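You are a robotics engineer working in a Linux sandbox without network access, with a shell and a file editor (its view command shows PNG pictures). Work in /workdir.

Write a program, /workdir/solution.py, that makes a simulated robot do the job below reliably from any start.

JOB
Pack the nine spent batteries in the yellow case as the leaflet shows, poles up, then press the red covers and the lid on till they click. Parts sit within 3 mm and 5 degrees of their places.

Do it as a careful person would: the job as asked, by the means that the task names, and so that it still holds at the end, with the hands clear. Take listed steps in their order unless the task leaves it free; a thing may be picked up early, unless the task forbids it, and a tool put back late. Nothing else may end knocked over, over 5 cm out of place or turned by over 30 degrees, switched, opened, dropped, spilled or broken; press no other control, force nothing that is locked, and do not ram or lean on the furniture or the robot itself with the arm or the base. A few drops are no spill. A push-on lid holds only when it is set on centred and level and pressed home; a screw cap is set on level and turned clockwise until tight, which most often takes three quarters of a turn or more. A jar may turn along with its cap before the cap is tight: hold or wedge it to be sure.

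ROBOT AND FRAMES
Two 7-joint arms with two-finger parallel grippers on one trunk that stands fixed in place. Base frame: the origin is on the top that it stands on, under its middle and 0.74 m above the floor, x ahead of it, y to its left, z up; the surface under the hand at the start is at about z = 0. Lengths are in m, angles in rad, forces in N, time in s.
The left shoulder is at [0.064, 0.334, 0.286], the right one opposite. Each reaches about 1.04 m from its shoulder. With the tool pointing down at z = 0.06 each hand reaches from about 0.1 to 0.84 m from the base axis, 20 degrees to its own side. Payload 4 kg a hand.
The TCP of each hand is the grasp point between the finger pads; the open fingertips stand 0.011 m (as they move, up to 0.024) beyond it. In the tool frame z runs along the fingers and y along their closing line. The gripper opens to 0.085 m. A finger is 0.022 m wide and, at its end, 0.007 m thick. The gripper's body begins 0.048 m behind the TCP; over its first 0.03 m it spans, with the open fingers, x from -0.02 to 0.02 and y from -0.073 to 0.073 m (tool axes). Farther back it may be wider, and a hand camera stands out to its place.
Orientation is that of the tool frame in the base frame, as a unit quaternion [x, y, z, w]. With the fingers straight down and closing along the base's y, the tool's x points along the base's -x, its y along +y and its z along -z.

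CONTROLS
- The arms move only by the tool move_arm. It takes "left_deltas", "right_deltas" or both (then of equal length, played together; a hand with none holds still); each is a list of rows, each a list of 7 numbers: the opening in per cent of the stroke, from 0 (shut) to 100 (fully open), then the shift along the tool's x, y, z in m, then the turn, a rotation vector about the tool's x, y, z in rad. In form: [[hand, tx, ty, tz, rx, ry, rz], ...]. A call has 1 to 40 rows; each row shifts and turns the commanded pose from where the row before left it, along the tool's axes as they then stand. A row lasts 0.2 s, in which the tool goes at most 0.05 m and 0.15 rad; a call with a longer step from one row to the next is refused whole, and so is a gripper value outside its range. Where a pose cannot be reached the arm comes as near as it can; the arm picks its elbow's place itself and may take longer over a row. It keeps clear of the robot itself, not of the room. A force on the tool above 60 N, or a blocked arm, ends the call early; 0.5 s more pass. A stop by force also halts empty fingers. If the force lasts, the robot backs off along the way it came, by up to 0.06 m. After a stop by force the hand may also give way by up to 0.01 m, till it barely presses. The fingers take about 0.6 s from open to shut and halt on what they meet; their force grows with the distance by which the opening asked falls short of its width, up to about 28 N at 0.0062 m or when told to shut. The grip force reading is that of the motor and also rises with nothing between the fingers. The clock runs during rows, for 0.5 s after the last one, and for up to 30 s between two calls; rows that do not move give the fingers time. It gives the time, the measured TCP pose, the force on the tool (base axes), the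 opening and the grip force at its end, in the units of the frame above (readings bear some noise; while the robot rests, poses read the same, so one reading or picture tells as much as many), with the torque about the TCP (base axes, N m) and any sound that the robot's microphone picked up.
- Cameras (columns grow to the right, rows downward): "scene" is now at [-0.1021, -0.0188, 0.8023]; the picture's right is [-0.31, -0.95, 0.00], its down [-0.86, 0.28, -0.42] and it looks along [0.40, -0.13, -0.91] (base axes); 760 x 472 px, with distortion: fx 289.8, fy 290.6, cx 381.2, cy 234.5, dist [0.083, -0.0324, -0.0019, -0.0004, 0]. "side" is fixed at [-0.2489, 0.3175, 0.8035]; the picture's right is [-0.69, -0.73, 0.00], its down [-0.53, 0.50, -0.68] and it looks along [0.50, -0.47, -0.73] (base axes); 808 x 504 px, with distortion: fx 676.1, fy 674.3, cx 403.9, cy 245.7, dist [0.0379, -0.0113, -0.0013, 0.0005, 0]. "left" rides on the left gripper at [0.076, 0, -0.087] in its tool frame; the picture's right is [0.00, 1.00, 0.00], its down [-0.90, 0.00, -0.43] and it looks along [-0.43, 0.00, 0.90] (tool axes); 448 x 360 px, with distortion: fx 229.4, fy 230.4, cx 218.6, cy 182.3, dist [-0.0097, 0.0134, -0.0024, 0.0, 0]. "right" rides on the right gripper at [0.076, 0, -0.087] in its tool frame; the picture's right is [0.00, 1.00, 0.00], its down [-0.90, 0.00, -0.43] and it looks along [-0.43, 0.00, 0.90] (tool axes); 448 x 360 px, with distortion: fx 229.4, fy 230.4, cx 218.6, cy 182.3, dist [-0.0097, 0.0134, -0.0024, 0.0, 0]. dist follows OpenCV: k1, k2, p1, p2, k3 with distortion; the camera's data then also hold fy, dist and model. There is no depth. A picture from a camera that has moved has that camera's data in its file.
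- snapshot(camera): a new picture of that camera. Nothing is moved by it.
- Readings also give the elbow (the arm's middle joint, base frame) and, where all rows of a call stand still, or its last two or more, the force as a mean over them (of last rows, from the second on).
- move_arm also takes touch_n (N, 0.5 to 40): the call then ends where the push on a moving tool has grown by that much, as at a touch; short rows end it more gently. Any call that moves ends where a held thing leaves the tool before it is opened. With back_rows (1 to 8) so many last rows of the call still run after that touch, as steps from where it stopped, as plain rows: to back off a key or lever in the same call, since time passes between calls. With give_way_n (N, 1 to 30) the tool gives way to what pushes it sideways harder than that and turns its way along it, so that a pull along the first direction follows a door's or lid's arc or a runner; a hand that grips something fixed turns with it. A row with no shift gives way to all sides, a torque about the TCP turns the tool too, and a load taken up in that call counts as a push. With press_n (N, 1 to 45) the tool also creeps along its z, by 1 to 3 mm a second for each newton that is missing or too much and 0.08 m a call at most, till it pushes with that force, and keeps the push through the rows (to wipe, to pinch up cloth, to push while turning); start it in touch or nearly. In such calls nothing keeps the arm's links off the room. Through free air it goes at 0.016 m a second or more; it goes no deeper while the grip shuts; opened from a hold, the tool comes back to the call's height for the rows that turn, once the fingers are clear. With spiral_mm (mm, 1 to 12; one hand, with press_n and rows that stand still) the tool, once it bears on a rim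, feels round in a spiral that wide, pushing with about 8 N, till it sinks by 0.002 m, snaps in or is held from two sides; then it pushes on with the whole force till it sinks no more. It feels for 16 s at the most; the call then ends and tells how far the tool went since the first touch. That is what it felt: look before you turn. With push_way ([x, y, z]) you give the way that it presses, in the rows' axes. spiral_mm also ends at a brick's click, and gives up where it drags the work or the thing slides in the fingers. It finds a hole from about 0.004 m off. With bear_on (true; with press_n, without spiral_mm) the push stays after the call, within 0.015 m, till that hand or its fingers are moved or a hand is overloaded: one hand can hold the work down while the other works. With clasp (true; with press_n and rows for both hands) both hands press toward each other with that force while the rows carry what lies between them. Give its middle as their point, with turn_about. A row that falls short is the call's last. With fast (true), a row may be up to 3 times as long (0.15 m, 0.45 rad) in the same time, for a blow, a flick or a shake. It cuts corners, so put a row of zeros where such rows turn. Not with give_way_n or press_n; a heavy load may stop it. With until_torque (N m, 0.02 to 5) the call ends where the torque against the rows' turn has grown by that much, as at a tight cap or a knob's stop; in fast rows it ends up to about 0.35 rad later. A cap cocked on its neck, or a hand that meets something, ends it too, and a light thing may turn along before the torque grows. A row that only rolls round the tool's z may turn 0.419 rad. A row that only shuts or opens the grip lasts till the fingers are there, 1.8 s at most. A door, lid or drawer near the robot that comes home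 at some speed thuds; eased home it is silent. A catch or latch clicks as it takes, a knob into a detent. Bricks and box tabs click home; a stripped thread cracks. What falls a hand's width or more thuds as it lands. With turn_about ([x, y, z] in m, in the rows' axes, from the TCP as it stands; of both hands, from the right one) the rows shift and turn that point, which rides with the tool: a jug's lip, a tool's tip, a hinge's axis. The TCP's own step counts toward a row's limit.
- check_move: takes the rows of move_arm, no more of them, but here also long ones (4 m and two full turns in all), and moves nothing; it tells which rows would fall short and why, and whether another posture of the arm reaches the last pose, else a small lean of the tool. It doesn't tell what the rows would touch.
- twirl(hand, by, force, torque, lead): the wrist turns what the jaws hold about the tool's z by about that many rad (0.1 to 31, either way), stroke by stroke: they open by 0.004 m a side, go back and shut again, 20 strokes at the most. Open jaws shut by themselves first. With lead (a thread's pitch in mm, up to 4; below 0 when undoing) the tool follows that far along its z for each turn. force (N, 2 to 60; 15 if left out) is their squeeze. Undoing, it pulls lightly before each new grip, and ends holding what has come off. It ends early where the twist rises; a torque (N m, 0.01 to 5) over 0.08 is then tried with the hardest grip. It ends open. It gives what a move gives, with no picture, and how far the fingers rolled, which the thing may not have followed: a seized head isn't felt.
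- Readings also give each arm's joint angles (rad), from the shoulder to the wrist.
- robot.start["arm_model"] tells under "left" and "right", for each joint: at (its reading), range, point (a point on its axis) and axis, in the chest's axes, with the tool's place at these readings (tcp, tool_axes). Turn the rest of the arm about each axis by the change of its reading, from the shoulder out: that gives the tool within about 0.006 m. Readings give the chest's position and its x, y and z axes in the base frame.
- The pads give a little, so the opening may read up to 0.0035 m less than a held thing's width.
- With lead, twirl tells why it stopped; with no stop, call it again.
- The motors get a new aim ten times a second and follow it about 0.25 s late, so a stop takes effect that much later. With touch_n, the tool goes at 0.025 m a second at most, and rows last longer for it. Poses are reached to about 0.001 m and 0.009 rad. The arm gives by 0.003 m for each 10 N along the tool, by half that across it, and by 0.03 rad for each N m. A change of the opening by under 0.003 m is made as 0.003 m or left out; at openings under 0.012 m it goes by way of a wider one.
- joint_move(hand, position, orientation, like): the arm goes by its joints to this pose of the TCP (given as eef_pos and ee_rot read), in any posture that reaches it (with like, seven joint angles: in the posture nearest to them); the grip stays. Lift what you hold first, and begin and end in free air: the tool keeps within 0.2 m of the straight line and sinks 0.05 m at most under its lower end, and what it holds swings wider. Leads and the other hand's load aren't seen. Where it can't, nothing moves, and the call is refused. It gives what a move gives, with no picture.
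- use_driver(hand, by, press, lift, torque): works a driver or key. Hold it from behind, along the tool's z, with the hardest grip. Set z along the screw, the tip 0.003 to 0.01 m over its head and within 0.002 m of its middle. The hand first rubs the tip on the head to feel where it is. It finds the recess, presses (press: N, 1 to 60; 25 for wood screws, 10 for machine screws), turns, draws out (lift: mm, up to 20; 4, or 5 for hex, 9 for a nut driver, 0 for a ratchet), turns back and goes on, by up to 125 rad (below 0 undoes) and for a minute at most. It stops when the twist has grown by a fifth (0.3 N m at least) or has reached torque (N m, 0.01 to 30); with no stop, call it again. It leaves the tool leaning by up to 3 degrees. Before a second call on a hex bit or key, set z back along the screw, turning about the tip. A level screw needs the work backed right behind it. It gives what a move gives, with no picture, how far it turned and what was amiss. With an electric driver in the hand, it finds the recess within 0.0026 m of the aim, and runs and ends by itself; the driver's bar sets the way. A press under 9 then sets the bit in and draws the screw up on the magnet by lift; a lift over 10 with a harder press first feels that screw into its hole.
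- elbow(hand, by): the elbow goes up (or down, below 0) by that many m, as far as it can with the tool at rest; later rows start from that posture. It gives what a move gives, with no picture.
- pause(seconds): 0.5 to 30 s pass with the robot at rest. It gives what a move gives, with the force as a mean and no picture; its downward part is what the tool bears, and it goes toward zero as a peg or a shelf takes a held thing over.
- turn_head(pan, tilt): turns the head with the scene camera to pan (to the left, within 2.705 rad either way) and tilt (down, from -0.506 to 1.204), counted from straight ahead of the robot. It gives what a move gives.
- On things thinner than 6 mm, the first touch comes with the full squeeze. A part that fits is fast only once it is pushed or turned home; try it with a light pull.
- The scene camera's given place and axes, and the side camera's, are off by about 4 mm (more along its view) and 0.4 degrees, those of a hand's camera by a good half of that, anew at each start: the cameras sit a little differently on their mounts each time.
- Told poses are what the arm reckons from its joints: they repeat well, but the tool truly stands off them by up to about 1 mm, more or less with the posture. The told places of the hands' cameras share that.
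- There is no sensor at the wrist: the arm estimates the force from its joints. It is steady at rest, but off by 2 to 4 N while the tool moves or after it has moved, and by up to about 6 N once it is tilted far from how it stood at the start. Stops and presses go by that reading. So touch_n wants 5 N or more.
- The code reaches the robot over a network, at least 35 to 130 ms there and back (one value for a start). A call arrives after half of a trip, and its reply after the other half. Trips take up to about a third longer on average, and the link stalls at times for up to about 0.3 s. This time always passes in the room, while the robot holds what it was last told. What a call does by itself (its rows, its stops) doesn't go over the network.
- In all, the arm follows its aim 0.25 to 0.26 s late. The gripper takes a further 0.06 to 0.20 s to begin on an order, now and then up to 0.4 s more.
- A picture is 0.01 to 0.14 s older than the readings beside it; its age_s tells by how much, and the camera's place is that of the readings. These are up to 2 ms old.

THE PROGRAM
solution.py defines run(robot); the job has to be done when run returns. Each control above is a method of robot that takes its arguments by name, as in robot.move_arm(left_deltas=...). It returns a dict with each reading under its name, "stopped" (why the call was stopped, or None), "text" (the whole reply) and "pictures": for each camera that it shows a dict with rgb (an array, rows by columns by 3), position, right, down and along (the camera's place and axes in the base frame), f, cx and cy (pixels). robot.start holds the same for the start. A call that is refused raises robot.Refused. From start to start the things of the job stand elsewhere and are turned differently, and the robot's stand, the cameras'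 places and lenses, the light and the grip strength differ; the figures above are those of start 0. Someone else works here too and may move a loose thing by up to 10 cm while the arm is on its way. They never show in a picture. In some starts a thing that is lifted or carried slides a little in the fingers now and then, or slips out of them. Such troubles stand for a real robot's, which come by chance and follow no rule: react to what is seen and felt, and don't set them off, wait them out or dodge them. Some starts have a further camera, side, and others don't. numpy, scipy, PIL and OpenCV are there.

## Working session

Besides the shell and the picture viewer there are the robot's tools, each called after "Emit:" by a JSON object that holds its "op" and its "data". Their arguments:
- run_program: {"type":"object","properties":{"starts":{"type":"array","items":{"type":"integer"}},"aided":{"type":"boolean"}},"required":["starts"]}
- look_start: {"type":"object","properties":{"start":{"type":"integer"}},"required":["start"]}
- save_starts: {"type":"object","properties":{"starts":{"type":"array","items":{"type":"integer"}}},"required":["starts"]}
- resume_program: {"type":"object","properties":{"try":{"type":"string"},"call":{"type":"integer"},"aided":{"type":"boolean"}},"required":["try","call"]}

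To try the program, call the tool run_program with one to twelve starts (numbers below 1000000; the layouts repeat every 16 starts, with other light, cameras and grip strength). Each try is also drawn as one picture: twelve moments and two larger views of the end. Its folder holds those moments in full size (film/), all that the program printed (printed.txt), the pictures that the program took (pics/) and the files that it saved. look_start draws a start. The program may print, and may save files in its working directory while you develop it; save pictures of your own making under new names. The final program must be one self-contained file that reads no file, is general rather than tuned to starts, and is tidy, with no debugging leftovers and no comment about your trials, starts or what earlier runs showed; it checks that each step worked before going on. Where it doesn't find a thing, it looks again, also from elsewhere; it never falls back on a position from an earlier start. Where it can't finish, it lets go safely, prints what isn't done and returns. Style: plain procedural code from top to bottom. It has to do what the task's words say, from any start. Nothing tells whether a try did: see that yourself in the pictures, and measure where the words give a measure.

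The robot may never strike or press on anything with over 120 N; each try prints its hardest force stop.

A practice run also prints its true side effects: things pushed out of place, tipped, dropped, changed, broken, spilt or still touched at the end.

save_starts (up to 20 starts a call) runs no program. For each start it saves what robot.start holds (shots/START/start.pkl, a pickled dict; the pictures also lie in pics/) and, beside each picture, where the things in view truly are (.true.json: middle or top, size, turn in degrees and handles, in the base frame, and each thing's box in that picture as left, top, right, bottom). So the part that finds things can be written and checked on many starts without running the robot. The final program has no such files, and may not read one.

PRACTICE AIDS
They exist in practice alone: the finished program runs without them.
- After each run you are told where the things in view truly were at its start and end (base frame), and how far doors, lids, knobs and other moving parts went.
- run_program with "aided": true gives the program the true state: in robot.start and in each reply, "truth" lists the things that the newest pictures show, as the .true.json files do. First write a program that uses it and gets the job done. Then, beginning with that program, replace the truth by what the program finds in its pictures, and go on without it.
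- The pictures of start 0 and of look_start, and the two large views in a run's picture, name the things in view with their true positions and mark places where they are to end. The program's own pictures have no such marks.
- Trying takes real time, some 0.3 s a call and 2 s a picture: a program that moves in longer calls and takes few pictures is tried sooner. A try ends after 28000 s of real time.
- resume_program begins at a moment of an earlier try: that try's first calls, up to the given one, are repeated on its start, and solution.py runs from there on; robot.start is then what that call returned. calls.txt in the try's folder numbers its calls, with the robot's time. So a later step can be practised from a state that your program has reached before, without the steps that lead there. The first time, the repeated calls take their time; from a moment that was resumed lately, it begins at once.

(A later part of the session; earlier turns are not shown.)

```bash
cd /workdir && cat src/motion.py src/plan.py
```

```text
# ---------------------------------------------------------------- moving

def other(hand):
    return HANDS[1 - HANDS.index(hand)]


def joints(hand):
    return np.array(S.now[hand + '_joint angles'])


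def tool_pose(hand):
    return np.array(S.now[hand + '_eef_pos']), Rotation.from_quat(S.now[hand + '_ee_rot']).as_matrix()


def play(hand, steps, **options):
    """Runs rows of shifts and turns with the opening that the hand has been given."""
    opening = float(np.clip(100 * S.opening[hand] / STROKE, 0, 100))
    S.now = S.robot.move_arm(**{hand + '_deltas': [[opening, *map(float, step)] for step in steps]}, **options)
    S.clicked = S.clicked or any(sound in str(S.now.get('heard')) for sound in ('snap', 'click'))


def set_opening(hand, opening):
    if opening != S.opening[hand]:
        S.opening[hand] = opening
        play(hand, np.zeros((1, 6)))


def move(hand, place, axes, step=0.03, **options):
    """Takes the tool straight to a pose and tells whether it got there."""
    start, start_axes = tool_pose(hand)
    turn = Rotation.from_matrix(start_axes.T @ axes).as_rotvec()
    count = int(min(38, max(np.linalg.norm(place - start) / step, np.linalg.norm(turn) / 0.1))) + 1
    turned = start_axes @ Rotation.from_rotvec(np.arange(count)[:, None] * turn / count).as_matrix()
    steps = np.hstack([(place - start) @ turned, np.tile(turn, (count, 1))]) / count
    play(hand, np.vstack([steps, np.zeros((1, 6))]), **options)
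    return not S.now['stopped'] and np.linalg.norm(tool_pose(hand)[0] - place) < 0.003


def shift(hand, by, step=0.03, **options):
    place, axes = tool_pose(hand)
    return move(hand, place + by, axes, step, **options)


def travel(hand, goal):
    """Takes an arm through free air to a posture and tells whether it got there."""
    for attempt in range(6):
        path = find_path(hand, joints(hand), goal, carried_by(hand), obstacles() + [headroom()], attempt)
        if path is not None and follow(hand, path):
            return True
        if S.held and not holding(S.working):
            break
        if attempt % 2:
            rise(hand)
    return False


def rise(hand):
    """Lifts the tool a little if that brings the arm no nearer to anything."""
    place, axes = tool_pose(hand)
    q, arrived = inverse(hand, joints(hand), place + 0.06 * UP, axes)
    if arrived[0] and leg_is_clear(hand, joints(hand), q[0], carried_by(hand), obstacles()):
        shift(hand, 0.06 * UP)


def follow(hand, path):
    S.visited[hand] += path[:-1]
    return all(swing(hand, end) for start, goal in zip(path, path[1:]) for end in short_legs(hand, start, goal))


def swing(hand, posture):
    """Moves the joints straight to a posture, in smaller steps if the robot refuses; tells whether they got there."""
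    points, _, tcp, tool = forward(hand, posture)
    try:
        S.now = S.robot.joint_move(hand=hand, position=tcp[0].tolist(), like=posture.tolist(),
                                   orientation=Rotation.from_matrix(tool[0]).as_quat().tolist())
    except S.robot.Refused:
        return np.abs(joints(hand) - posture).max() > 0.4 and swing(hand, (joints(hand) + posture) / 2) and swing(hand, posture)
    return not S.now['stopped'] and np.abs(forward(hand, joints(hand))[0] - points).max() < 0.02 and np.abs(joints(hand) - posture).max() < 0.5
# ---------------------------------------------------------------- the things on the table

def make_thing(kind, place, axes):
    return SimpleNamespace(kind=kind, place=np.array(place, float), axes=np.array(axes, float), home=None,
                           match=0.0, sight=0.0, distance=1.0, view=None, doubted=False, examined=True, failures=0, tried=[])


def half_height(kind, axes):
    """Half of a part's extent from the table up."""
    if kind in CELLS:
        return abs(axes[2, 2]) * HALF[kind][2] + np.hypot(*axes[2, :2]) * HALF[kind][0]
    return np.abs(axes[2]) @ HALF[kind]


def is_upright(thing):
    return thing.axes[2, 2] > 0.97


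def solids_of(thing):
    half = HALF[thing.kind]
    if thing.kind in CELLS:
        return [prism(thing.place, [0, 0, half[2]], half[0], thing.axes)]
    if thing.kind == 'lid':
        return [prism(thing.place - 0.01 * thing.axes[:, 2], half - [0, 0, 0.01], 0, thing.axes),
                prism(thing.place + 0.0325 * thing.axes[:, 2], [0.035, 0.008, 0.01], 0, thing.axes)]
    return [prism(thing.place, half, 0, thing.axes)]


def obstacles(skip=()):
    """All that a hand must keep clear of, with a margin, but for the things in skip."""
    solids = [prism([0, 0, -0.5], [3, 3, 0.5])] + [widened(solid, 0.008) for solid in S.room]
    if S.middle is not None:
        edge = max([S.middle[1] + WORK_ZONE] + [thing.place[1] + 0.11 for thing in S.things])
        solids.append(prism([1.13, edge + 1, 0], [1, 1, 0.21]))
    for thing in S.things:
        if not any(thing is skipped for skipped in skip):
            solids += [widened(solid, 0.002 if thing is S.case or thing.home is not None else 0.003) for solid in solids_of(thing)]
    return solids


def headroom():
    """The layer over the table in which parts may stand that have not been seen yet."""
    return prism([0, 0, 0], [3, 3, 0.07 if missing('lid') <= 0 else 0.095])


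def part_balls(kind):
    """Rows of x, y, z, radius in a part's frame that outline it."""
    half = HALF[kind]
    if kind in CELLS:
        return np.array([(0, 0, z * (half[2] - half[0]), half[0]) for z in (-1, 0, 1)]
                        + [(x * half[0] * 0.53, y * half[0] * 0.53, z * (half[2] - 0.004), 0.004) for x, y, z in product((-1, 1), repeat=3)])
    if kind == 'lid':
        return np.array([(x * 0.1105, y * 0.0505, z, 0.01) for x in np.linspace(-1, 1, 9) for y in (-1, 0, 1) for z in (-0.0325, 0.0125)])
    return np.array([(*(np.array(corner) * (half - 0.004)), 0.004) for corner in product((-1, 1), (-1, 1), (-1, 0, 1))])


# ---------------------------------------------------------------- grasps

def in_case(kind, slot):
    """Where the middle of a part is when it is home."""
    x, y = PLACES[kind][slot]
    return (S.case.place + S.case.axes @ [x, y, 0]) * [1, 1, 0] + [0, 0, SEAT[kind] + HALF[kind][2]]


def grasps(thing, leans, offsets=(0,), askew=False):
    """Ways to take a part as it lies: the tool's place and axes in the part's frame, and the part's width.

    offsets shift the pads along the part; askew lets them take a box by its corners.
    """
    kind, found = thing.kind, []
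    top = thing.place[2] + half_height(kind, thing.axes)
    bottom = 2 * thing.place[2] - top
    lowest = bottom + (TIP_HEIGHT[kind] if is_upright(thing) else max(0.0025, top - bottom - 0.02))
    all_round = [turn_z(angle)[:, 1] for angle in np.radians(np.arange(0, 360, 15))]
    if kind in CELLS and abs(thing.axes[2, 2]) > 0.97:
        lines = [(line, 2 * HALF[kind][0]) for line in all_round]
    elif kind in CELLS:
        lowest = bottom + 0.0025
        lines = [(sign * unit(np.cross(UP, thing.axes[:, 2])), 2 * HALF[kind][0]) for sign in (-1, 1)]
        lines += [(sign * thing.axes[:, 2], 2 * HALF[kind][2]) for sign in (-1, 1) if abs(thing.axes[2, 2]) < 0.25]
    elif kind == 'lid':
        lines = [(sign * thing.axes[:, 1], HANDLE_WIDTH) for sign in (-1, 1)]
    elif askew:
        lines = [(line, round(2 * np.abs(line @ thing.axes) @ HALF[kind], 3)) for line in all_round]
    else:
        lines = [(sign * thing.axes[:, i], 2 * HALF[kind][i]) for i in range(3) for sign in (-1, 1) if abs(thing.axes[2, i]) < 0.25]
    pad = np.array([(x, 0, -z) for x in np.linspace(-0.011, 0.011, 12) for z in np.linspace(0, 0.036, 19)])
    for (line, width), lean, offset in product(lines, np.radians(leans), offsets):
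        axes = tool_axes(np.arctan2(-line[0], line[1]), lean)
        points = (pad + [0, 0, tip_reach(width)]) @ axes.T
        rise = lowest - points[:, 2].min()
        patch = points[points[:, 2] + rise < top].mean(0)
        place = np.r_[thing.place[:2] - patch[:2], rise] + offset * np.cross(UP, axes[:, 1])
        found.append(SimpleNamespace(place=thing.axes.T @ (place - thing.place), axes=thing.axes.T @ axes, width=width,
                                     least_width=0.012 if askew else width, cost=60 * abs(offset) + 1.5 * askew))
    return found


def load_balls(kind, grasp):
    """The balls of a hand that holds a part."""
    balls = part_balls(kind)
    balls[:, :3] = (balls[:, :3] - grasp.place) @ grasp.axes
    return np.vstack([hand_balls(grasp.width), balls])


def carried_by(hand):
    return load_balls(S.held[0].kind, S.grip) if S.held and hand == S.working else hand_balls(S.opening[hand])


def posture_cost(q):
    """Grows as the elbow or the wrist straightens and as the elbow swings to the side."""
    return 2 * max(0, 0.9 - q[3]) + 0.6 * abs(np.sin(q[2]) * np.sin(q[1])) + 1.5 * max(0, 0.35 - q[5]) + 0.5 * max(0, abs(q[4]) - 1.6)


def stations(hand, thing, ways, poses, upward, solids, spare):
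    """Clear postures for each way of holding a part at each of its poses, with the way in from above, cheapest first.

    upward tells whether the hand leaves straight up or back along its own z; spare is the added opening.
    """
    found = []
    for width in {way.width for way in ways}:
        pairs = [(i, pose) for i, way in enumerate(ways) if way.width == width for pose in poses(way)]
        if not pairs:
            continue
        place = np.array([pose[0] + pose[1] @ ways[i].place for i, pose in pairs])
        axes = np.array([pose[1] @ ways[i].axes for i, pose in pairs])
        rise = np.array([max(0.03, CARRY_HEIGHT - pose[0][2] + half_height(thing.kind, pose[1])) for _, pose in pairs])
        out = rise[:, None] * (np.array([0, 0, 1.0]) if upward else axes[:, :, 2] / np.minimum(axes[:, 2:, 2], -0.6))
        balls = hand_balls(width + spare)
        fits = np.flatnonzero((axes[:, 2, 2] < -0.6) & (tool_slack(place, axes, balls, solids + trunk_solids()) > 0))
        if not len(fits):
            continue
        q, index = postures(hand, place[fits], axes[fits])
        index, room, limits = fits[index], np.full(len(q), 0.05), np.full(len(q), 1.0)
        for share in (0, 0.33, 0.67, 1):
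            if not len(q):
                break
            q, arrived = inverse(hand, q, place[index] + share * out[index], axes[index], 3 if share else 0)
            limits = np.minimum(limits, limit_room(hand, q))
            room = np.minimum(room, arm_slack(hand, q, balls, solids[1:]) - (0.003 if share == 1 else 0))
            good = arrived & (room > 0) & (limits > 0.04)
            q, index, room, limits = q[good], index[good], room[good], limits[good]
        for posture, k, gap, limit in zip(q, index, room, limits):
            lean = np.arccos(-axes[k, 2, 2].clip(-1, 1))
            cost = 3 * lean + 150 * max(0, 0.012 - gap) + 4 * max(0, 0.25 - limit) + posture_cost(posture)
            found.append(SimpleNamespace(way=pairs[k][0], pose=pairs[k][1], place=place[k], axes=axes[k], out=out[k], q=posture, cost=cost))
    return sorted(found, key=lambda station: station.cost)


def leaves_clear(thing, way, station, solids):
    """Whether the part in the hand stays clear of the rest on the straight way out."""
    shares = np.linspace(0.15, 1, 6)[:, None]
    balls = load_balls(thing.kind, way)[len(hand_balls(0)):]
    return tool_slack(station.place + shares * station.out, np.tile(station.axes, (6, 1, 1)), balls, solids[1:] + trunk_solids()).min() > -0.003


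def home_poses(kind, slot):
    """For a way of holding a part, the turns in which it may sit in its place."""
    def poses(way):
        if kind not in CELLS:
            return [(in_case(kind, slot), S.case.axes @ turn_z(angle)) for angle in (0, np.pi)]
        spin = np.arctan2(way.axes[1, 1], way.axes[0, 1])
        return [(in_case(kind, slot), S.case.axes @ turn_z(angle - spin)) for angle in np.radians([0, 60, 90, 120, 180, 240, 270, 300])]
    return poses


def plan_transfers(thing, ways, poses, into_case):
    """Plans to take a part in one of these ways and set it down at one of its poses: hand, grasp, where taken, where set."""
    solids, plans = obstacles([thing]), []
    ways = [way for way in ways if poses(way)]
    for hand in HANDS:
        takes = stations(hand, thing, ways, lambda way: [(thing.place, thing.axes)], False, solids, PICK_SPARE[thing.kind])
        cheapest = sorted({take.way: take for take in takes[::-1]}.values(), key=lambda take: take.cost)
        usable = [take.way for take in cheapest if leaves_clear(thing, ways[take.way], take, solids)][:None if into_case else 10]
        sets = stations(hand, thing, [ways[way] for way in usable], poses, into_case, solids, RELEASE_SPARE)
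        for k, way in enumerate(usable):
            for take, put in product([t for t in takes if t.way == way][:3], [s for s in sets if s.way == k][:8]):
                cost = (take.cost + put.cost + 0.2 * np.abs(take.q - put.q).max() + 0.1 * np.abs(take.q - joints(hand)).max()
                        + 0.5 * (hand != S.working) + 2 * max(0, -take.axes[2, 0]) + ways[way].cost
                        + 2 * sum(np.abs(take.q - failed).max() < 0.3 for failed in thing.tried))
                plans.append(SimpleNamespace(hand=hand, way=ways[way], take=take, put=put, cost=cost))
    return plans


def best_plans(thing, stages, poses, into_case):
    """Plans by ever more awkward grasps till one is good enough, best first."""
    plans = []
    for stage in stages:
        if not plans or plans[0].cost > (2.5 if into_case else 4):
            plans = sorted(plans + plan_transfers(thing, grasps(thing, *stage), poses, into_case), key=lambda plan: plan.cost)
    return plans


# ---------------------------------------------------------------- paths

def leg_is_clear(hand, start, end, carried, solids):
    """Whether the straight way in the joints is clear; the margin fades in from what both ends have."""
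    shares = np.linspace(0, 1, int(np.abs(end - start).max() / 0.03) + 3)
    room = arm_slack(hand, start + shares[:, None] * (end - start), carried, solids)
    steps = np.arange(len(shares))
    wanted = np.minimum(0.008, np.minimum(room[0] + 0.001 * steps, room[-1] + 0.001 * steps[::-1]) - 0.002)
    return (room >= wanted).all()


def find_path(hand, start, goal, carried, solids, attempt=0):
    """Postures from start to goal with clear straight legs between them, or None."""
    if attempt == 0 and leg_is_clear(hand, start, goal, carried, solids):
        return [start, goal]
    rng = np.random.default_rng(attempt)
    count = 240
    shares = np.clip(rng.uniform(-0.2, 1.2, (count, 1)), 0, 1)
    vias = start + shares * (goal - start)
    _, _, tcp, tool = forward(hand, vias)
    reach = rng.uniform(0.1, 1, (count, 1)) ** 2
    vias, _ = inverse(hand, vias + reach * rng.normal(0, 0.3, (count, 7)),
                      tcp + reach * (rng.normal(0, 0.08, (count, 3)) + [0, 0, 0.2]), tool, 5)
    vias = vias[(limit_room(hand, vias) > 0.05) & (arm_slack(hand, vias, carried, solids) > 0.012)]
    nodes = np.vstack([start, goal, PARKED, *S.visited[hand][-12:], vias])
    lengths = np.linalg.norm((nodes[:, None] - nodes) * [1, 1.5, 1, 1.5, 0.5, 1, 0.3], axis=2) + 0.25
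    lengths[0, 1] = lengths[1, 0] = 0
    verified = set()
    for _ in range(250):
        distance, before = dijkstra(lengths, indices=1, return_predecessors=True)
        if not np.isfinite(distance[0]):
            return None
        route = [0]
        while route[-1] != 1:
            route.append(before[route[-1]])
        for a, b in zip(route, route[1:]):
            if (a, b) not in verified and not leg_is_clear(hand, nodes[a], nodes[b], carried, solids):
                lengths[a, b] = lengths[b, a] = 0
                break
            verified.add((a, b))
        else:
            return list(nodes[route])
    return None


def short_legs(hand, start, end):
    """The ends of legs short enough for the tool to stay near the straight line."""
    tcp = forward(hand, np.linspace(start, end, 13))[2]
    stray = np.linalg.norm(tcp - np.linspace(tcp[0], tcp[-1], 13), axis=1).max()
    if stray < 0.13 and tcp[:, 2].min() > min(tcp[0, 2], tcp[-1, 2]) - 0.03:
        return [end]
    return short_legs(hand, start, (start + end) / 2) + short_legs(hand, (start + end) / 2, end)
```

```bash
cd /workdir && cat src/job.py
```

```text
# ---------------------------------------------------------------- taking and setting down

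def tool_at(pose, way):
    """Where the tool is when a part that is held in this way has this pose."""
    return pose[0] + pose[1] @ way.place, pose[1] @ way.axes


def reach_start(thing, plans):
    """Takes an open hand to the start of the best plan that can be carried through, and gives that plan or None."""
    tried = []
    for plan in plans:
        if len(tried) < 6 and not any(np.abs(plan.take.q - take).max() + np.abs(plan.put.q - put).max() < 0.5 for take, put in tried):
            tried.append((plan.take.q, plan.put.q))
            solids = obstacles([thing]) + [headroom()]
            if find_path(plan.hand, plan.take.q, plan.put.q, load_balls(thing.kind, plan.way), solids) and work_with(plan.hand):
                set_opening(plan.hand, plan.way.width + PICK_SPARE[thing.kind])
                if travel(plan.hand, plan.take.q):
                    return plan
            thing.tried.append(plan.take.q)
    return None


def close_in(thing, plan):
    """Lowers the open hand round a part, looking on the way; tells whether the part is then between the fingers."""
    hand, out = plan.hand, plan.take.out
    way = SimpleNamespace(place=thing.axes.T @ (plan.take.place - thing.place), axes=thing.axes.T @ plan.take.axes)
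    views = []
    for share in (1, 0.45, 0):
        place, axes = tool_at((thing.place, thing.axes), way)
        if not (move(hand, place + share * out, axes) if share == 1 else move(hand, place + share * out, axes, 0.01, touch_n=8)):
            break
        views.append(look(hand))
        if not any(known is thing for known in S.things) or (thing.doubted and share > 0):
            return False
        if share == 0:
            return True
        place, axes = tool_at((thing.place, thing.axes), way)
        way_down = place + np.linspace(0, share, 5)[:, None] * out
        slack = tool_slack(way_down, np.tile(axes, (5, 1, 1)), hand_balls(S.opening[hand]), obstacles([thing])[1:] + trunk_solids())
        if np.linalg.norm(place - plan.take.place) > 0.012 or np.abs(axes - plan.take.axes).max() > 0.15 or slack.min() < -0.002:
            return False
        if share < 1 and not any(thing.view is view for view in views):
            break
    thing.failures += 1
    thing.tried.append(plan.take.q)
    return False


def holding(hand):
    return S.now[hand + '_width'] > 0.007


def take(thing, plans):
    """Grips a part and lifts it by one of the plans; gives that plan, or None if the hand is empty."""
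    plan = reach_start(thing, plans)
    if plan is None:
        thing.failures += 1
        return None
    hand, opening = plan.hand, S.opening[plan.hand]
    if close_in(thing, plan):
        set_opening(hand, 0.0)
        place, axes = tool_pose(hand)
        offset = (place - thing.place) @ axes * [1, 0, 1]
        S.grip = SimpleNamespace(place=plan.way.axes @ offset, axes=plan.way.axes, width=plan.way.width)
        if plan.way.least_width - 0.0035 < S.now[hand + '_width'] < plan.way.width + 0.0035:
            forget(thing)
            S.held, thing.origin, thing.doubted = [thing], (thing.place, thing.axes), False
            shift(hand, plan.take.out)
            return plan if still_held(hand) else None
        set_opening(hand, opening)
        thing.doubted, thing.failures = True, thing.failures + 1
    place, axes = tool_pose(hand)
    move(hand, place + plan.take.out * max(0, 1 - (place[2] - plan.take.place[2]) / plan.take.out[2]), axes)
    return None


def still_held(hand):
    """Whether the part is still in the fingers; if it has dropped, it is looked for."""
    if holding(hand):
        return True
    kind, place = S.held.pop().kind, tool_pose(hand)[0]
    shift(hand, UP * max(0, 0.15 - place[2]))
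    set_opening(hand, STROKE)
    find_dropped(kind, place)
    return False


def let_go(hand, out, pose, home=None):
    """Opens the fingers a little and draws them back from a part that now has this pose."""
    thing = S.held.pop()
    (thing.place, thing.axes), thing.home = pose, home
    S.things.append(thing)
    set_opening(hand, S.grip.width + RELEASE_SPARE)
    shift(hand, out * 0.4, 0.01)
    shift(hand, out * 0.6)


def levelled(axes):
    """The nearest turn in which a part rests flat."""
    upward = axes[:, np.abs(axes[2]).argmax()]
    return Rotation.from_rotvec(np.cross(upward * np.sign(upward[2]), UP)).as_matrix() @ axes


def carry(hand, poses, upward, first=None):
    """Carries the held part to above one of its poses and gives that station, or None."""
    options = [first] if first else []
    for attempt in range(4):
        if attempt == len(options):
            options += stations(hand, S.held[0], [S.grip], poses, upward, obstacles(), RELEASE_SPARE)[:12:4]
        if attempt >= len(options) or not holding(hand):
            return None
        if travel(hand, options[attempt].q):
            play(hand, np.zeros((1, 6)))
            return options[attempt]
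    return None


def set_down(hand, poses, first=None):
    """Sets the held part down on the table."""
    station = carry(hand, poses, False, first)
    if not still_held(hand):
        return
    if station is None:
        raise Unfinished(f'there is no room to set a {S.held[0].kind} down')
    place, axes = tool_at(station.pose, S.grip)
    move(hand, place + 0.012 * station.out / station.out[2], axes, 0.02, touch_n=8)
    if holding(hand):
        move(hand, place - 0.004 * UP, axes, 0.004, touch_n=5)
    if still_held(hand):
        S.held[0].distance, S.held[0].examined = 1.0, False
        let_go(hand, station.out, station.pose)


def free_spots(thing):
    """A few bare places of the table near the case with room for a part and a hand round them."""
    room = np.linalg.norm(HALF[thing.kind][:2]) + 0.02
    points = S.points[S.bare & (cKDTree(np.vstack([S.points[~S.bare], UP])).query(S.points)[0] > room)]
    by_things = np.min([gaps(points, solid) for known in S.things if known is not thing for solid in solids_of(known)], 0)
    by_room = np.min([gaps(points + 0.1 * UP, solid) for solid in S.room + trunk_solids()], 0)
    scores = np.minimum(by_things, 0.08) / 0.06 + np.minimum(by_room, 0.15) / 0.13 - np.linalg.norm(points - (thing.place + S.middle) / 2, axis=1)
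    scores[(np.minimum(by_things, by_room) < room) | (points[:, 0] < S.front_edge + 0.2)] = -9
    spots = []
    while len(spots) < 6 and len(points) and scores.max() > -9:
        spots.append(points[scores.argmax()])
        scores[np.linalg.norm(points - spots[-1], axis=1) < 0.06] = -9
    return spots


def table_poses(thing, righting):
    """For a way of holding a part, where it may be set down: as it lies or, for righting, a quarter turn nearer to upright."""
    kind, axes = thing.kind, thing.axes
    spots = [spot for spot in free_spots(thing) if righting or np.linalg.norm((spot - thing.place)[:2]) > 0.05]

    def suits(turned, way):
        place, tool = tool_at((half_height(kind, turned) * UP, turned), way)
        balls = hand_balls(way.width)
        return (tool[2, 2] < -0.6 and (place[2] + balls[:, :3] @ tool[2] - balls[:, 3]).min() > 0.001
                and (not righting or turned[2, 2] > min(axes[2, 2] + 0.5, 0.9)))

    def poses(way):
        turns = [levelled(Rotation.from_rotvec(angle * axes @ way.axes[:, 1]).as_matrix() @ axes)
                 for angle in ((0, -np.pi / 2, np.pi / 2) if righting else (0,))]
        return [(spot + half_height(kind, turned) * UP, turn_z(yaw) @ turned)
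                for turned in turns if suits(turned, way) for spot in spots for yaw in np.arange(6) * np.pi / 3]
    return poses


def put_back(hand):
    """Sets the held part down again, where it came from or else on a free spot."""
    thing = S.held[0]
    thing.failures += 1
    thing.place, thing.axes = thing.origin
    others = table_poses(thing, False)
    set_down(hand, lambda way: [thing.origin] + others(way))


def leads_on(thing, pose):
    """Whether a part that is set down at this pose is upright or can be taken for righting."""
    later = make_thing(thing.kind, *pose)
    if is_upright(later):
        return True
    ways = list(filter(table_poses(later, True), grasps(later, *RIGHTING[0])))
    return any(stations(hand, later, ways, lambda way: [pose], False, obstacles([thing]), PICK_SPARE[thing.kind]) for hand in HANDS)


def relay(thing):
    """Moves a part to where it is easier to take, righting it if that can be done; tells whether there was a way to try."""
    for righting in (False,) if is_upright(thing) or thing.failures % 3 == 2 else (True, False):
        poses = table_poses(thing, righting)
        plans = best_plans(thing, RIGHTING if righting else SHIFTING, poses, False)
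        if plans:
            plan = take(thing, list(islice((plan for plan in plans[:160:4] if leads_on(thing, plan.put.pose)), 4)) + plans)
            if plan:
                thing.failures, thing.tried = 0, []
                set_down(plan.hand, poses, plan.put)
            return True
    return False


# ---------------------------------------------------------------- packing

def sink(hand, kind, place, axes):
    """Lowers the held part into its place, feeling for the way in if it bears on the rim; tells whether it went in."""
    depth = MOUTH[kind] - SEAT[kind]
    move(hand, place + (depth + 0.005) * UP, axes, 0.02, touch_n=8)
    if S.now['stopped']:
        return False
    move(hand, place - 0.004 * UP, axes, 0.005, touch_n=6)
    if holding(hand) and tool_pose(hand)[0][2] - place[2] > 0.45 * depth:
        play(hand, np.zeros((2, 6)), press_n=10, spiral_mm=4, push_way=(axes.T @ -UP).tolist())
        if holding(hand) and not S.clicked:
            move(hand, np.r_[tool_pose(hand)[0][:2], place[2] - 0.004], axes, 0.005, touch_n=8)
    miss = tool_pose(hand)[0] - place
    return S.clicked or (miss[2] < 0.45 * depth and np.hypot(*miss[:2]) < 0.008)


def press_home(thing):
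    """Presses a cover or the lid with the shut fingertips till it clicks."""
    ways = [SimpleNamespace(place=HALF[thing.kind] * UP - (tip_reach(0) - 0.002) * axes[:, 2], axes=axes, width=0.0)
            for yaw in np.arange(4) * np.pi / 2 for lean in (0, -0.2, 0.2) for axes in [tool_axes(yaw, lean)]]
    solids = obstacles([thing] + [part for part in S.things if part.kind == 'block' and part.home == thing.home])
    options = [(station.cost + (hand != S.working), hand, station) for hand in HANDS
               for station in stations(hand, thing, ways, lambda way: [(thing.place, thing.axes)], True, solids, 0)]
    for _, hand, station in sorted(options, key=lambda option: option[0])[:12:4]:
        if not S.clicked and work_with(hand):
            set_opening(hand, 0.0)
            if travel(hand, station.q):
                move(hand, station.place + 0.012 * UP, station.axes, touch_n=8)
                move(hand, station.place - 0.018 * UP, station.axes, 0.003, touch_n=PRESS[thing.kind] + 12)
                move(hand, station.place + station.out, station.axes)


def leave_packed(hand, out, slot, turn):
    """Presses a part home if it needs that, lets go of it and tells whether it is seen in its place."""
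    thing = S.held[0]
    if thing.kind in PRESS and holding(hand) and not S.clicked:
        shift(hand, -0.015 * UP, 0.003, touch_n=PRESS[thing.kind])
    let_go(hand, out, (in_case(thing.kind, slot), S.case.axes @ turn), slot)
    if not (shows_top(look(hand), thing) or any(shows_top(look_at(thing.place), thing) for _ in range(4))):
        forget(thing)
        find_dropped(thing.kind, thing.place)
        return False
    if thing.kind in PRESS and not S.clicked:
        press_home(thing)
        if not S.clicked:
            thing.home = None
            raise Unfinished(f'a {thing.kind} does not click')
    return True


def insert(plan, slot):
    """Puts the held part into its place in the case; tells whether it is home."""
    hand, thing, station = plan.hand, S.held[0], plan.put
    kind = thing.kind
    for _ in range(4):
        station = carry(hand, home_poses(kind, slot), True, station)
        if station is None or not holding(hand):
            break
        turn = S.case.axes.T @ station.pose[1]
        if kind != 'lid' and not check_case(look(hand)):
            station = None
            if find_case_again():
                continue
            break
        S.clicked = False
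        if sink(hand, kind, *tool_at((in_case(kind, slot), S.case.axes @ turn), S.grip)) or not holding(hand):
            return leave_packed(hand, station.out, slot, turn)
        shift(hand, UP * (station.place[2] + station.out[2] - tool_pose(hand)[0][2]))
        station = None
    if still_held(hand):
        put_back(hand)
        find_case_again()
    return False


def pack(kind, slot):
    """Fills one place of the case."""
    for _ in range(24):
        if kind == 'lid' and not find_case_again():
            raise Unfinished('the case is no longer in sight')
        parts, choices = parts_to_take(kind), []
        for thing in [part for part in parts if is_upright(part) and part.failures % 4 < 3]:
            plans = best_plans(thing, PACKING, home_poses(kind, slot), True)
            if plans:
                choices.append((plans[0].cost + 2 * thing.failures, thing, plans))
                if choices[-1][0] < 2.5:
                    break
        if choices:
            _, thing, plans = min(choices, key=lambda choice: choice[0])
            plan = take(thing, plans)
            if plan and insert(plan, slot):
                return
        elif not any(relay(thing) for thing in parts + neighbours(parts[0])):
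            parts[0].failures, parts[0].examined = parts[0].failures + 1, False
            if parts[0].failures > 8:
                break
    raise Unfinished(f'a {kind} cannot be taken or put in its place')


def begin(robot):
    S.robot, S.now = robot, robot.start
    S.arm = {hand: {name: np.array(value, float) for name, value in model.items()} for hand, model in S.now['arm_model'].items()}
    S.chest = np.array(S.now['chest position'])
    S.models = {kind: make_model(kind) for kind in HALF}
    S.mount = {camera: np.zeros(6) for camera in (*HANDS, 'scene')}
    S.opening = {hand: STROKE for hand in HANDS}
    S.resting = {hand: joints(hand) for hand in HANDS}
    S.visited = {hand: [] for hand in HANDS}
    S.things, S.held, S.room, S.leaflets, S.looks, S.dismissed = [], [], [], [], [], []
    S.case, S.middle, S.working, S.upset, S.clicked = None, None, 'left', False, False
    S.eye, S.front_edge = {}, -1.0
    for hand in HANDS:
        view, (place, axes) = take_view(hand), tool_pose(hand)
        S.eye[hand] = axes.T @ (view.place - place), axes.T @ view.axes


def finish():
    """Lets go of what is still held and takes the hands clear."""
    hand = S.working
    if S.held:
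        try:
            put_back(hand)
        except Unfinished:
            shift(hand, -UP * tool_pose(hand)[0][2], 0.01, touch_n=6)
            let_go(hand, 0.1 * UP, (tool_pose(hand)[0], np.eye(3)))
    for hand in HANDS:
        park(hand)


def run(robot):
    begin(robot)
    try:
        study_room()
        search(PLACES)
        for kind in PLACES:
            for slot in range(len(PLACES[kind])):
                pack(kind, slot)
    except (Unfinished, robot.Refused) as trouble:
        undone = {kind: len(PLACES[kind]) - sum(thing.kind == kind and thing.home is not None for thing in S.things) for kind in PLACES}
        print(f'Not done: {trouble}. Still to be put in:', ', '.join(f'{count} {kind}' for kind, count in undone.items() if count) or 'nothing')
    finish()
```

```bash
cd /workdir && cat src/look.py
```

```text
# ---------------------------------------------------------------- looking about

def take_view(camera):
    view = make_view(camera, S.robot.snapshot(camera=camera)['pictures'][camera])
    hide_robot(view)
    return view


def head_views():
    views = []
    for pan in (-0.9, -0.3, 0.3):
        S.now = S.robot.turn_head(pan=pan, tilt=1.15)
        views.append(take_view('scene'))
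    return views


def look(hand):
    """Takes a picture with a hand's camera and notes what it shows."""
    view = take_view(hand)
    for thing in S.held:
        place, axes = tool_pose(hand)
        thing.axes = axes @ S.grip.axes.T
        thing.place = place - thing.axes @ S.grip.place
        view = screened(view, [thing])
    notice(view)
    return view


def viewpoints(hand, aim, leans):
    """Clear postures in which a hand's camera sees a point from above, with a cost that grows where it has looked before."""
    eye_place, eye_axes = S.eye[hand]
    settings = list(product(np.arange(12) * np.pi / 6, leans, (0.24, 0.32)))
    axes = np.array([tool_axes(yaw, lean) for yaw, lean, _ in settings])
    sights = axes @ (eye_axes @ unit(np.array([0, -0.15, 1.0])))
    eyes = aim - np.array(settings)[:, 2:] * sights
    solids = [solid for solid in obstacles()[1:] + trunk_solids() if gaps(aim, solid) > 0.003]
    costs = np.array([6.0 * any(blocked(eye, aim[None], solid)[0] for solid in solids) for eye in eyes]) + 4 * np.array(settings)[:, 2]
    for seen_by, earlier_aim, earlier_sight in S.looks:
        if np.linalg.norm(earlier_aim - aim) < 0.04:
            costs += (3 if seen_by == hand else 1.5) * np.exp(-(np.linalg.norm(sights - earlier_sight, axis=1) / 0.4) ** 2)
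    q, index = postures(hand, eyes - axes @ eye_place, axes)
    if not len(q):
        return []
    clear = (limit_room(hand, q) > 0.1) & (arm_slack(hand, q, carried_by(hand), obstacles() + [headroom()]) > 0.015)
    clear &= forward(hand, q)[0][:, 5:, 0].min(1) > 0.08
    return [SimpleNamespace(hand=hand, q=posture, sight=sights[k],
                            cost=costs[k] + posture_cost(posture) + 0.3 * np.abs(posture - joints(hand)).max() + 1.5 * (hand != S.working))
            for posture, k in zip(q[clear], index[clear])]


def go_to_view(aim, hands=HANDS, leans=STEEP):
    """Takes a hand to a fresh view of a point and gives that hand, or None."""
    for _ in range(3):
        options = [option for hand in ([S.working] if S.held else hands) for option in viewpoints(hand, aim, leans)]
        if not options:
            return None
        best = min(options, key=lambda option: option.cost)
        S.looks.append((best.hand, aim, best.sight))
        if work_with(best.hand) and travel(best.hand, best.q):
            play(best.hand, np.zeros((1, 6)))
            return best.hand
    return None


def look_at(aim, leans=OBLIQUE):
    hand = go_to_view(aim, HANDS, leans)
    return look(hand) if hand else None


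def park(hand):
    """Takes an arm up and out of the way."""
    if np.abs(joints(hand) - PARKED).max() > 0.3 and not travel(hand, PARKED):
        return False
    S.resting[hand] = joints(hand)
    return True


def work_with(hand):
    if not park(other(hand)):
        return False
    S.working = hand
    return True


def overview():
    """Takes the arms out of the way and pictures the whole table with the head."""
    if not all([park(hand) for hand in HANDS]):
        raise Unfinished('an arm cannot be taken out of the way')
    S.overview = head_views()


def study_room():
    """Finds the walls, the leaflets and the case, and measures how the cameras sit."""
    measure_room(head_views())
    S.room = S.room[:1] + [prism([1.6, 0, 1], [1, 3, 2]), prism([0, 0, 0], [3, 3, 0.28])]
    for hand in HANDS:
        shift(hand, UP * max(0, 0.4 - tool_pose(hand)[0][2]))
        S.resting[hand] = joints(hand)
    for _ in range(3):
        overview()
        S.case = find_case(S.overview, [])
        if S.case:
            break
    else:
        raise Unfinished('the case is not in sight')
    measure_room(S.overview)
    S.middle, S.things = S.case.place, [S.case]
    views = [take_view(hand) for hand in HANDS for _ in range(4) if go_to_view(S.case.place + 0.016 * UP, [hand])]
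    if not views or calibrate(views) < KNOWN_MATCH:
        S.case = find_case(views, [])
        if S.case is None or calibrate(views) < KNOWN_MATCH:
            raise Unfinished('the case cannot be measured')
        S.things = [S.case]
    elif np.linalg.norm(S.case.place - S.middle) < 0.02:
        S.mount['scene'][:3] = S.case.place - S.middle
    for view in S.overview:
        set_mount(view)
    measure_room(S.overview)
    map_table(S.overview)
    for view in views:
        notice(view)


def search(kinds):
    """Looks at what the head could not tell apart or could not see, till the parts of these kinds are accounted for."""
    for _ in range(16):
        left = np.flatnonzero(~S.bare & (S.times_seen < 3))
        if not len(left) or all(missing(kind) <= 0 for kind in kinds):
            return
        points = S.points[left]
        shown = np.any([sample(1 - cv2.dilate(screened(view, S.things).hidden, np.ones((7, 7), np.uint8)), project(view, points)) > 0.5
                        for view in S.overview], 0)
        point = points[np.argmin(np.linalg.norm(points - S.middle, axis=1) - 0.3 * shown + 0.15 * S.times_seen[left])]
        apart = np.linalg.norm(points - point, axis=1)
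        S.times_seen[left[apart < 0.04]] += 1
        look_at((point + points[apart < 0.1].mean(0)) / 2 + 0.02 * UP)


def search_afresh(kind):
    overview()
    map_table(S.overview)
    search([kind])


def find_dropped(kind, place):
    """Looks below where a part was lost, for it and for what it may have knocked, then farther off."""
    S.upset, S.dismissed = True, []
    for _ in range(3):
        look_at(place * [1, 1, 0] + 0.02 * UP)
    settle_doubts(kind)
    if missing(kind) > 0:
        search_afresh(kind)


def examine(thing):
    """Looks at a part from several sides to learn whether it is there and how it lies."""
    views = [take_view(hand) for _ in range(3) for hand in [go_to_view(thing.place, HANDS, OBLIQUE)] if hand]
    forget(thing)
    if not views:
        S.dismissed.append(thing)
        return
    clear = [screened_before(view, thing) for view in views]
    found = best_of([locate(clear, thing.kind, thing.place, rest) for rest in rests(thing.kind)])
    if found.match < 0.4 and thing.kind != 'lid':
        leaning = sorted([locate(clear, thing.kind, thing.place, slant) for slant in slants(thing.kind)], key=lambda pose: -pose.match)[:3]
        for pose in leaning * 2:
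            judge(clear, pose, (0.003, 0.003, 0.1, 0.003, 0.15, 0.15))
        found = best_of([found] + [pose for pose in leaning if pose.match > 1.25 * found.match])
    if thing.kind == 'cover' and hollowness(clear, found, 1) > hollowness(clear, found, -1):
        found.axes = found.axes @ turn_y(np.pi)
    if found.match > NEW_MATCH - 0.04 and found.sight > 0.4:
        found.failures = thing.failures + thing.doubted
        S.things = [known for known in S.things if known.home is not None or known is S.case
                    or np.linalg.norm(known.place - found.place) > (0.04 if known.doubted else 0.012)] + [found]
        S.upset = S.upset or not is_upright(found)
    else:
        S.dismissed += [thing] * (not thing.examined)
        for view in views:
            notice(view)


def settle_doubts(kind):
    """Examines the parts whose way of lying is not certain, and those of a kind that were not seen well."""
    for _ in range(10):
        unsure = [thing for thing in S.things if (thing.kind == kind and missing(kind) > 0 if thing.doubted else not thing.examined)]
        if not unsure:
            return
        examine(best_of(unsure))


def parts_to_take(kind):
    """The loose parts of a kind, surest first; where none is known, they are looked for."""
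    for attempt in range(4):
        if attempt:
            S.upset = S.upset or attempt > 1
            search_afresh(kind)
        settle_doubts(kind)
        parts = [thing for thing in loose(kind) if not thing.doubted]
        if parts:
            return sorted(parts, key=lambda thing: thing.failures - thing.match)
    raise Unfinished(f'no further {kind} can be found')


def place_case(case):
    """Takes the case to stand at a new pose, with all that is packed in it."""
    turn = case.axes @ S.case.axes.T
    for thing in S.things:
        if thing.home is not None:
            thing.place, thing.axes = case.place + turn @ (thing.place - S.case.place), turn @ thing.axes
    S.case.place, S.case.axes = case.place, case.axes


def check_case(view):
    """Follows the case in a picture; tells whether it was seen where it is taken to be."""
    case = make_thing('case', S.case.place, S.case.axes)
    if judge([screened(view, [thing for thing in S.things if thing is not S.case])], case, (0.002, 0.002, 0.015)) < NEW_MATCH:
        return False
    if case.sight < 0.12:
        return np.linalg.norm(case.place - S.case.place) < 0.004
    if np.linalg.norm(case.place - S.case.place) < 0.002:
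        case.place = (case.place + S.case.place) / 2
        case.axes = Rotation.from_matrix([case.axes, S.case.axes]).mean().as_matrix()
    place_case(case)
    return True


def find_case_again():
    """Looks for the case from several sides; tells whether it is known where it stands."""
    for _ in range(4):
        view = look_at(S.case.place + 0.016 * UP, STEEP)
        if view and check_case(view):
            return True
        case = find_case([view], [thing for kind in PLACES for thing in loose(kind)]) if view else None
        if case:
            case.axes = case.axes @ turn_z(np.pi * (case.axes[:, 0] @ S.case.axes[:, 0] < 0))
            place_case(case)
    return False
```

```bash
cd /workdir && cat src/find.py
```

```text
# ---------------------------------------------------------------- finding things

def rests(kind):
    """The ways in which a thing can rest flat on a level top, upright first."""
    tips = [np.eye(3), turn_y(np.pi), turn_y(np.pi / 2), turn_y(np.pi / 2) @ turn_z(np.pi / 2)]
    return tips[:1 if kind in ('case', 'lid') else 3 if kind in CELLS else 4]


def slants(kind):
    """Ways in which a part can lean against something."""
    return [turn_y(tilt) @ turn_z(spin) for tilt in np.radians([20, 45, 70, 110, 135, 160]) for spin in (0, np.pi / 2)[:1 if kind in CELLS else 2]]


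def blobs(view, kind):
    """The middle pixels of the patches that have a thing's colour and about its size."""
    found = []
    for colour in SEED_COLOURS[kind]:
        mask = ((view.colour[colour] > 0.5) & (view.hidden == 0)).astype(np.uint8)
        _, _, stats, middles = cv2.connectedComponentsWithStats(cv2.morphologyEx(mask, cv2.MORPH_OPEN, np.ones((2, 2), np.uint8)))
        places = at_height(view, middles[1:], MARK_HEIGHT[kind])
        distance = np.linalg.norm(places - view.place, axis=1)
        area = stats[1:, 4] * (distance / view.lens[0, 0]) ** 2
        least, most = (0.004, 0.06) if kind == 'case' else (0.00002 if colour == 'spot' else 0.00006, 0.005)
        fitting = (area > least) & (area < most) & (stats[1:, 4] > 8)
        if kind != 'case':
            fitting &= (distance < SIGHT) & in_work_zone(places)
        found += list(middles[1:][fitting][np.argsort(-area[fitting])])
    return found


def judge(views, thing, spread=(0.003, 0.003, 0.08)):
    """Fits a thing to the pictures and notes how well its edges and its colours agree with them.

    spread tells how far it may shift along x and y and turn about z; then, if given, shift along z and turn about x and y.
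    """
    freedoms = np.vstack([on_table(thing), twists(thing.place, np.eye(3)[2:], np.eye(3)[:2])])
    count = 2 if thing.kind in CELLS and abs(thing.axes[2, 2]) > 0.99 and len(spread) == 3 else len(spread)
    edges = fit(views, thing, freedoms[:count], spread[:count])
    colours, sight = colour_match(views, thing.kind, thing.place[None], thing.axes[None])
    thing.match, thing.sight = edges * colours[0], sight[0]
    thing.distance = min(np.linalg.norm(thing.place - view.place) for view in views)
    return thing.match


def best_poses(views, kind, place, rest, step, yaws):
    """For each yaw, the free place of a small grid where a thing's colours fit best, and how well; best first."""
    tries = np.array(list(product(yaws, step * np.arange(-2, 3), step * np.arange(-2, 3))))
    places = place + np.c_[tries[:, 1:], np.zeros(len(tries))]
    axes = Rotation.from_rotvec(tries[:, :1] * [0, 0, 1]).as_matrix() @ rest
    colours, sight = colour_match(views, kind, places, axes)
    taken = [solid for thing in S.things if kind != 'case' and thing.examined and not thing.doubted for solid in solids_of(thing)]
    scores = (colours * (sight + 1) / 2 * (tool_slack(places, axes, part_balls(kind), taken) > -0.004)).reshape(len(yaws), 25)
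    return [(places[25 * i + scores[i].argmax()], yaws[i], scores[i].max()) for i in np.argsort(-scores.max(1))]


def locate(views, kind, near, rest, floor=0.0):
    """The thing that best explains the pictures near a place, resting in the given way."""
    step = 0.02 if kind == 'case' else 0.007
    place = np.r_[near[:2], floor + half_height(kind, rest)]
    standing = abs(rest[2, 2]) > 0.99
    yaws = np.arange(1 if standing and kind in CELLS else 12 if standing and kind != 'case' else 24) * np.pi / 12
    found = [make_thing(kind, place, rest)]
    for start, yaw, score in best_poses(views, kind, place, rest, step, yaws)[:4]:
        if score > 0.25:
            start, yaw, _ = best_poses(views, kind, start, rest, 0.35 * step, yaw + np.array([0, -0.09, 0.09])[:len(yaws)])[0]
            found.append(make_thing(kind, start, turn_z(yaw) @ rest))
            judge(views, found[-1], (0.004, 0.004, 0.04) if kind == 'case' else (0.003, 0.003, 0.08))
    return best_of(found)


def explain(view, kind, pixel, rest):
    """The thing that best explains a patch, resting on the table in the given way."""
    return locate([view], kind, at_height(view, pixel, MARK_HEIGHT[kind] if rest[2, 2] > 0.5 else half_height(kind, rest)), rest)


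def best_of(things):
    return max(things, key=lambda thing: thing.match)


def blocked(eye, points, solid):
    """Whether a solid stands between the eye and each point."""
    return gaps(points[:, None] + np.linspace(0.15, 1, 24)[:, None] ** 2 * (eye - points[:, None]), solid).min(1) < 0.002


def screened(view, things):
    """The same picture with these things hidden too."""
    hidden = paint_solids(view.hidden.copy(), view, [widened(solid, 0.002) for thing in things for solid in solids_of(thing)])
    return SimpleNamespace(**{**vars(view), 'hidden': hidden})


def screened_before(view, thing):
    """The same picture with all that stands before a thing hidden."""
    points = S.models[thing.kind].edges[0][::5] @ thing.axes.T + thing.place
    return screened(view, [front for front in S.things if front is not thing
                           and any(blocked(view.place, points, solid).any() for solid in solids_of(front))])


def forget(thing):
    S.things = [known for known in S.things if known is not thing]


def loose(kind):
    return [thing for thing in S.things if thing.kind == kind and thing.home is None]


def neighbours(thing):
    """The small loose parts of other kinds that stand close to a thing, nearest first."""
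    others = [part for kind in PLACES if kind not in (thing.kind, 'lid') for part in loose(kind) if not part.doubted]
    apart = np.array([gaps(part.place, solids_of(thing)[0]) for part in others])
    return [others[i] for i in np.argsort(apart) if apart[i] < 0.08]


def missing(kind):
    """How many parts of a kind are not accounted for."""
    return len(PLACES[kind]) - sum(thing.kind == kind and not thing.doubted for thing in S.things + S.held)


def track(view, thing):
    """Looks for a known loose part where it was last seen."""
    clear, trial = screened_before(view, thing), make_thing(thing.kind, thing.place, thing.axes)
    distance = np.linalg.norm(thing.place - view.place)
    if distance > SIGHT or colour_match([clear], thing.kind, thing.place[None], thing.axes[None])[1][0] < 0.75:
        return
    points = S.models[thing.kind].patches[0] @ thing.axes.T + thing.place
    if judge([clear], trial) > (SAME_MATCH[thing.kind] if is_upright(thing) else FAINT_MATCH):
        if thing.examined:
            thing.view, thing.doubted = view, False
        if distance < max(thing.distance, 0.25):
            thing.place, thing.axes, thing.match, thing.distance = trial.place, trial.axes, trial.match, distance
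    elif sample(view.colour['wood'], project(view, points)).mean() > 0.8:
        forget(thing)
    elif distance < max(thing.distance, 0.3):
        thing.doubted = True


def discover(view, kind):
    """Adds the parts of a kind that explain patches for which no known thing stands.

    Once something has fallen, parts may lie in any way, and faint likenesses are kept to be examined.
    """
    rest_of_view = screened(view, [thing for thing in S.things if not thing.doubted])
    for pixel in blobs(rest_of_view, kind)[:12]:
        if rest_of_view.hidden[int(pixel[1]), int(pixel[0])]:
            continue
        thing = best_of([explain(rest_of_view, kind, pixel, rest) for rest in rests(kind)[:4 if S.upset else 1]])
        thing.view, thing.examined, thing.doubted = view, not S.upset, thing.match < NEW_MATCH or thing.sight < 0.85
        near = [known for known in S.things if known.doubted and np.linalg.norm(known.place - thing.place) < 0.04]
        if thing.distance > SIGHT + 0.02 or not in_work_zone(thing.place[None])[0]:
            continue
        if thing.doubted and (not S.upset or thing.match < FAINT_MATCH or thing.sight < 0.7
                              or any(known.kind == kind for known in near)):
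            continue
        if thing.match < 0.45 and any(known.kind == kind and np.linalg.norm(known.place - thing.place) < 0.02 for known in S.dismissed):
            continue
        if not thing.doubted:
            for known in near:
                forget(known)
        S.things.append(thing)
        rest_of_view = screened(rest_of_view, [thing])


def notice(view):
    """Brings the list of things and the map of what is still to be searched up to date with a picture."""
    for thing in [thing for kind in PLACES for thing in loose(kind)]:
        track(view, thing)
    for kind in ('lid', *CELLS, 'cover', 'block'):
        if missing(kind) > 0:
            discover(view, kind)
        if missing(kind) <= 0 and all(thing.examined or thing.doubted for thing in loose(kind)):
            S.things = [thing for thing in S.things if thing.kind != kind or not thing.doubted]
    explained = screened(view, S.things).hidden
    low, high = project(view, S.points + 0.005 * UP), project(view, S.points + 0.045 * UP)
    seen = (sample(cv2.erode(1 - explained, np.ones((7, 7), np.uint8)), low) > 0.9) & (np.linalg.norm(S.points - view.place, axis=1) < SIGHT - 0.05)
    S.bare[seen] = ((sample(view.colour['wood'], low) > 0.5) & (sample(view.colour['wood'] + explained, high) > 0.5))[seen]
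    S.times_seen += seen & (sample(cv2.erode(1 - view.hidden, np.ones((51, 51), np.uint8)), low) > 0.9)
    for thing in S.things:
        S.bare |= gaps(S.points, solids_of(thing)[0]) < 0.012


def shows_top(view, thing):
    """Whether a picture shows the top of a packed part where it ought to be."""
    if view is None:
        return False
    points, normals, colours = S.models[thing.kind].patches
    top = (normals[:, 2] > 0.9) & (colours != 'slate')
    points = points[top] @ thing.axes.T + thing.place
    pixels = project(view, points)[:, None]
    covered = np.any([blocked(view.place, points + 0.002 * UP, solid) for front in S.things if front is not thing for solid in solids_of(front)], 0)
    seen = sample(1 - view.hidden, pixels) * ~covered[:, None]
    return seen.mean() > 0.3 and (seen * colour_at(view, colours[top], pixels)).sum() > 0.3 * seen.sum()


def hollowness(views, cover, side):
    """How hollow the pictures show a cover's upper (1) or lower (-1) face; below zero where it is closed."""
    points = np.array(list(product(np.linspace(-0.6, 0.6, 7), np.linspace(-0.55, 0.55, 5), [side]))) * HALF['cover'] @ cover.axes.T + cover.place
    total = 0.0
    for view in views:
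        pixels, facing = project(view, points), side * unit(view.place - cover.place) @ cover.axes[:, 2]
        total += max(0, facing - 0.2) * (sample(1 - view.hidden, pixels) * (sample(view.colour['hollow'], pixels) - 0.04)).mean()
    return total


def find_case(views, others):
    """The case as the best of these pictures shows it, or None."""
    found = [explain(view, 'case', pixel, np.eye(3)) for view in [screened(view, others) for view in views] for pixel in blobs(view, 'case')]
    found = [case for case in found if case.match > KNOWN_MATCH and case.sight > 0.4]
    return max(found, key=lambda case: case.match * case.sight, default=None)


# ---------------------------------------------------------------- the room

def table_grid():
    x, y = np.meshgrid(np.arange(-0.13, 0.95, 0.005), np.arange(-1.1, 0.8, 0.005), indexing='ij')
    return np.dstack([x, y, np.zeros_like(x)])


def wood_map(views, grid):
    """Where the pictures show the bare top of the table."""
    seen = np.array([sample(view.framed, project(view, grid)) for view in views])
    wood = np.array([sample(view.colour['wood'], project(view, grid)) for view in views])
    return ((seen * wood).sum(0) > 0.5 * seen.sum(0) + 0.1).astype(np.uint8)


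def least_band(values, share=0.4):
    """The middle of the lowest band of values that is at least this share as dense as the densest."""
    near = np.abs(values - values[:, None]) < 0.008
    counts = near.sum(1)
    return np.median(values[near[np.where(counts >= share * counts.max(), values, np.inf).argmin()]])


def measure_room(views):
    """Finds the wall at the right, the wall at the back and the leaflets from where the table's wood ends."""
    grid = table_grid()
    _, labels, stats, _ = cv2.connectedComponentsWithStats(wood_map(views, grid), connectivity=4)
    wood = (labels > 0) & (stats[labels, 4] > 300)
    if wood.sum() < 2000:
        raise Unfinished('the table is not in sight')
    xs, ys = grid[:, 0, 0], grid[0, :, 1]
    S.side_wall = least_band(ys[wood.argmax(1)][wood.any(1)]) - 0.0025
    depth = np.where(wood.any(0), xs[::-1][wood[::-1].argmax(0)] + 0.0025, xs[0])
    foot = least_band(depth[wood.any(0)], 1.0)
    S.back_wall = max(np.percentile(depth, 98), foot + 0.2)
    ends = np.flatnonzero(np.diff(np.r_[0, (depth < foot + 0.015) & (ys > S.side_wall + 0.02), 0])).reshape(-1, 2) - [0, 1]
    slope = turn_y(-LEAFLET_SLOPE)
    S.leaflets = [prism([foot, (right + left) / 2, 0] + slope @ [0.164, 0, -0.1], [0.164, (left - right) / 2, 0.1], 0, slope)
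                  for right, left in ys[ends] if left - right > 0.15]
    S.room = [prism([0, S.side_wall - 1.015, 1], [3, 1, 2]), prism([S.back_wall + 1, 0, 1], [1, 3, 2])] + S.leaflets


def in_work_zone(points):
    """Whether points lie on the part of the table round the case that belongs to this job."""
    offset = points - S.middle
    return ((np.abs(offset[:, :2]) < WORK_ZONE).all(1) & (points[:, 0] > S.front_edge + 0.025) & (points[:, 1] > S.side_wall)
            & np.all([gaps(points * [1, 1, 0], solid) > 0 for solid in S.room + trunk_solids()], 0))


def map_table(views):
    """Lays a grid of points over the work zone and notes which of them the head sees bare."""
    grid = table_grid()
    wood = wood_map(views, grid)
    S.front_edge = least_band(grid[:, 0, 0][wood.argmax(0)][wood.any(0)])
    points = grid[::2, ::2].reshape(-1, 3)
    inside = in_work_zone(points) & (points[:, 1] > S.side_wall + 0.012)
    inside &= np.all([gaps(points, solid) > 0.015 for solid in S.room + trunk_solids()], 0)
    S.points, S.times_seen = points[inside], np.zeros(inside.sum(), int)
    S.bare = cv2.erode(wood, np.ones((2, 2), np.uint8))[::2, ::2].ravel()[inside] > 0
```

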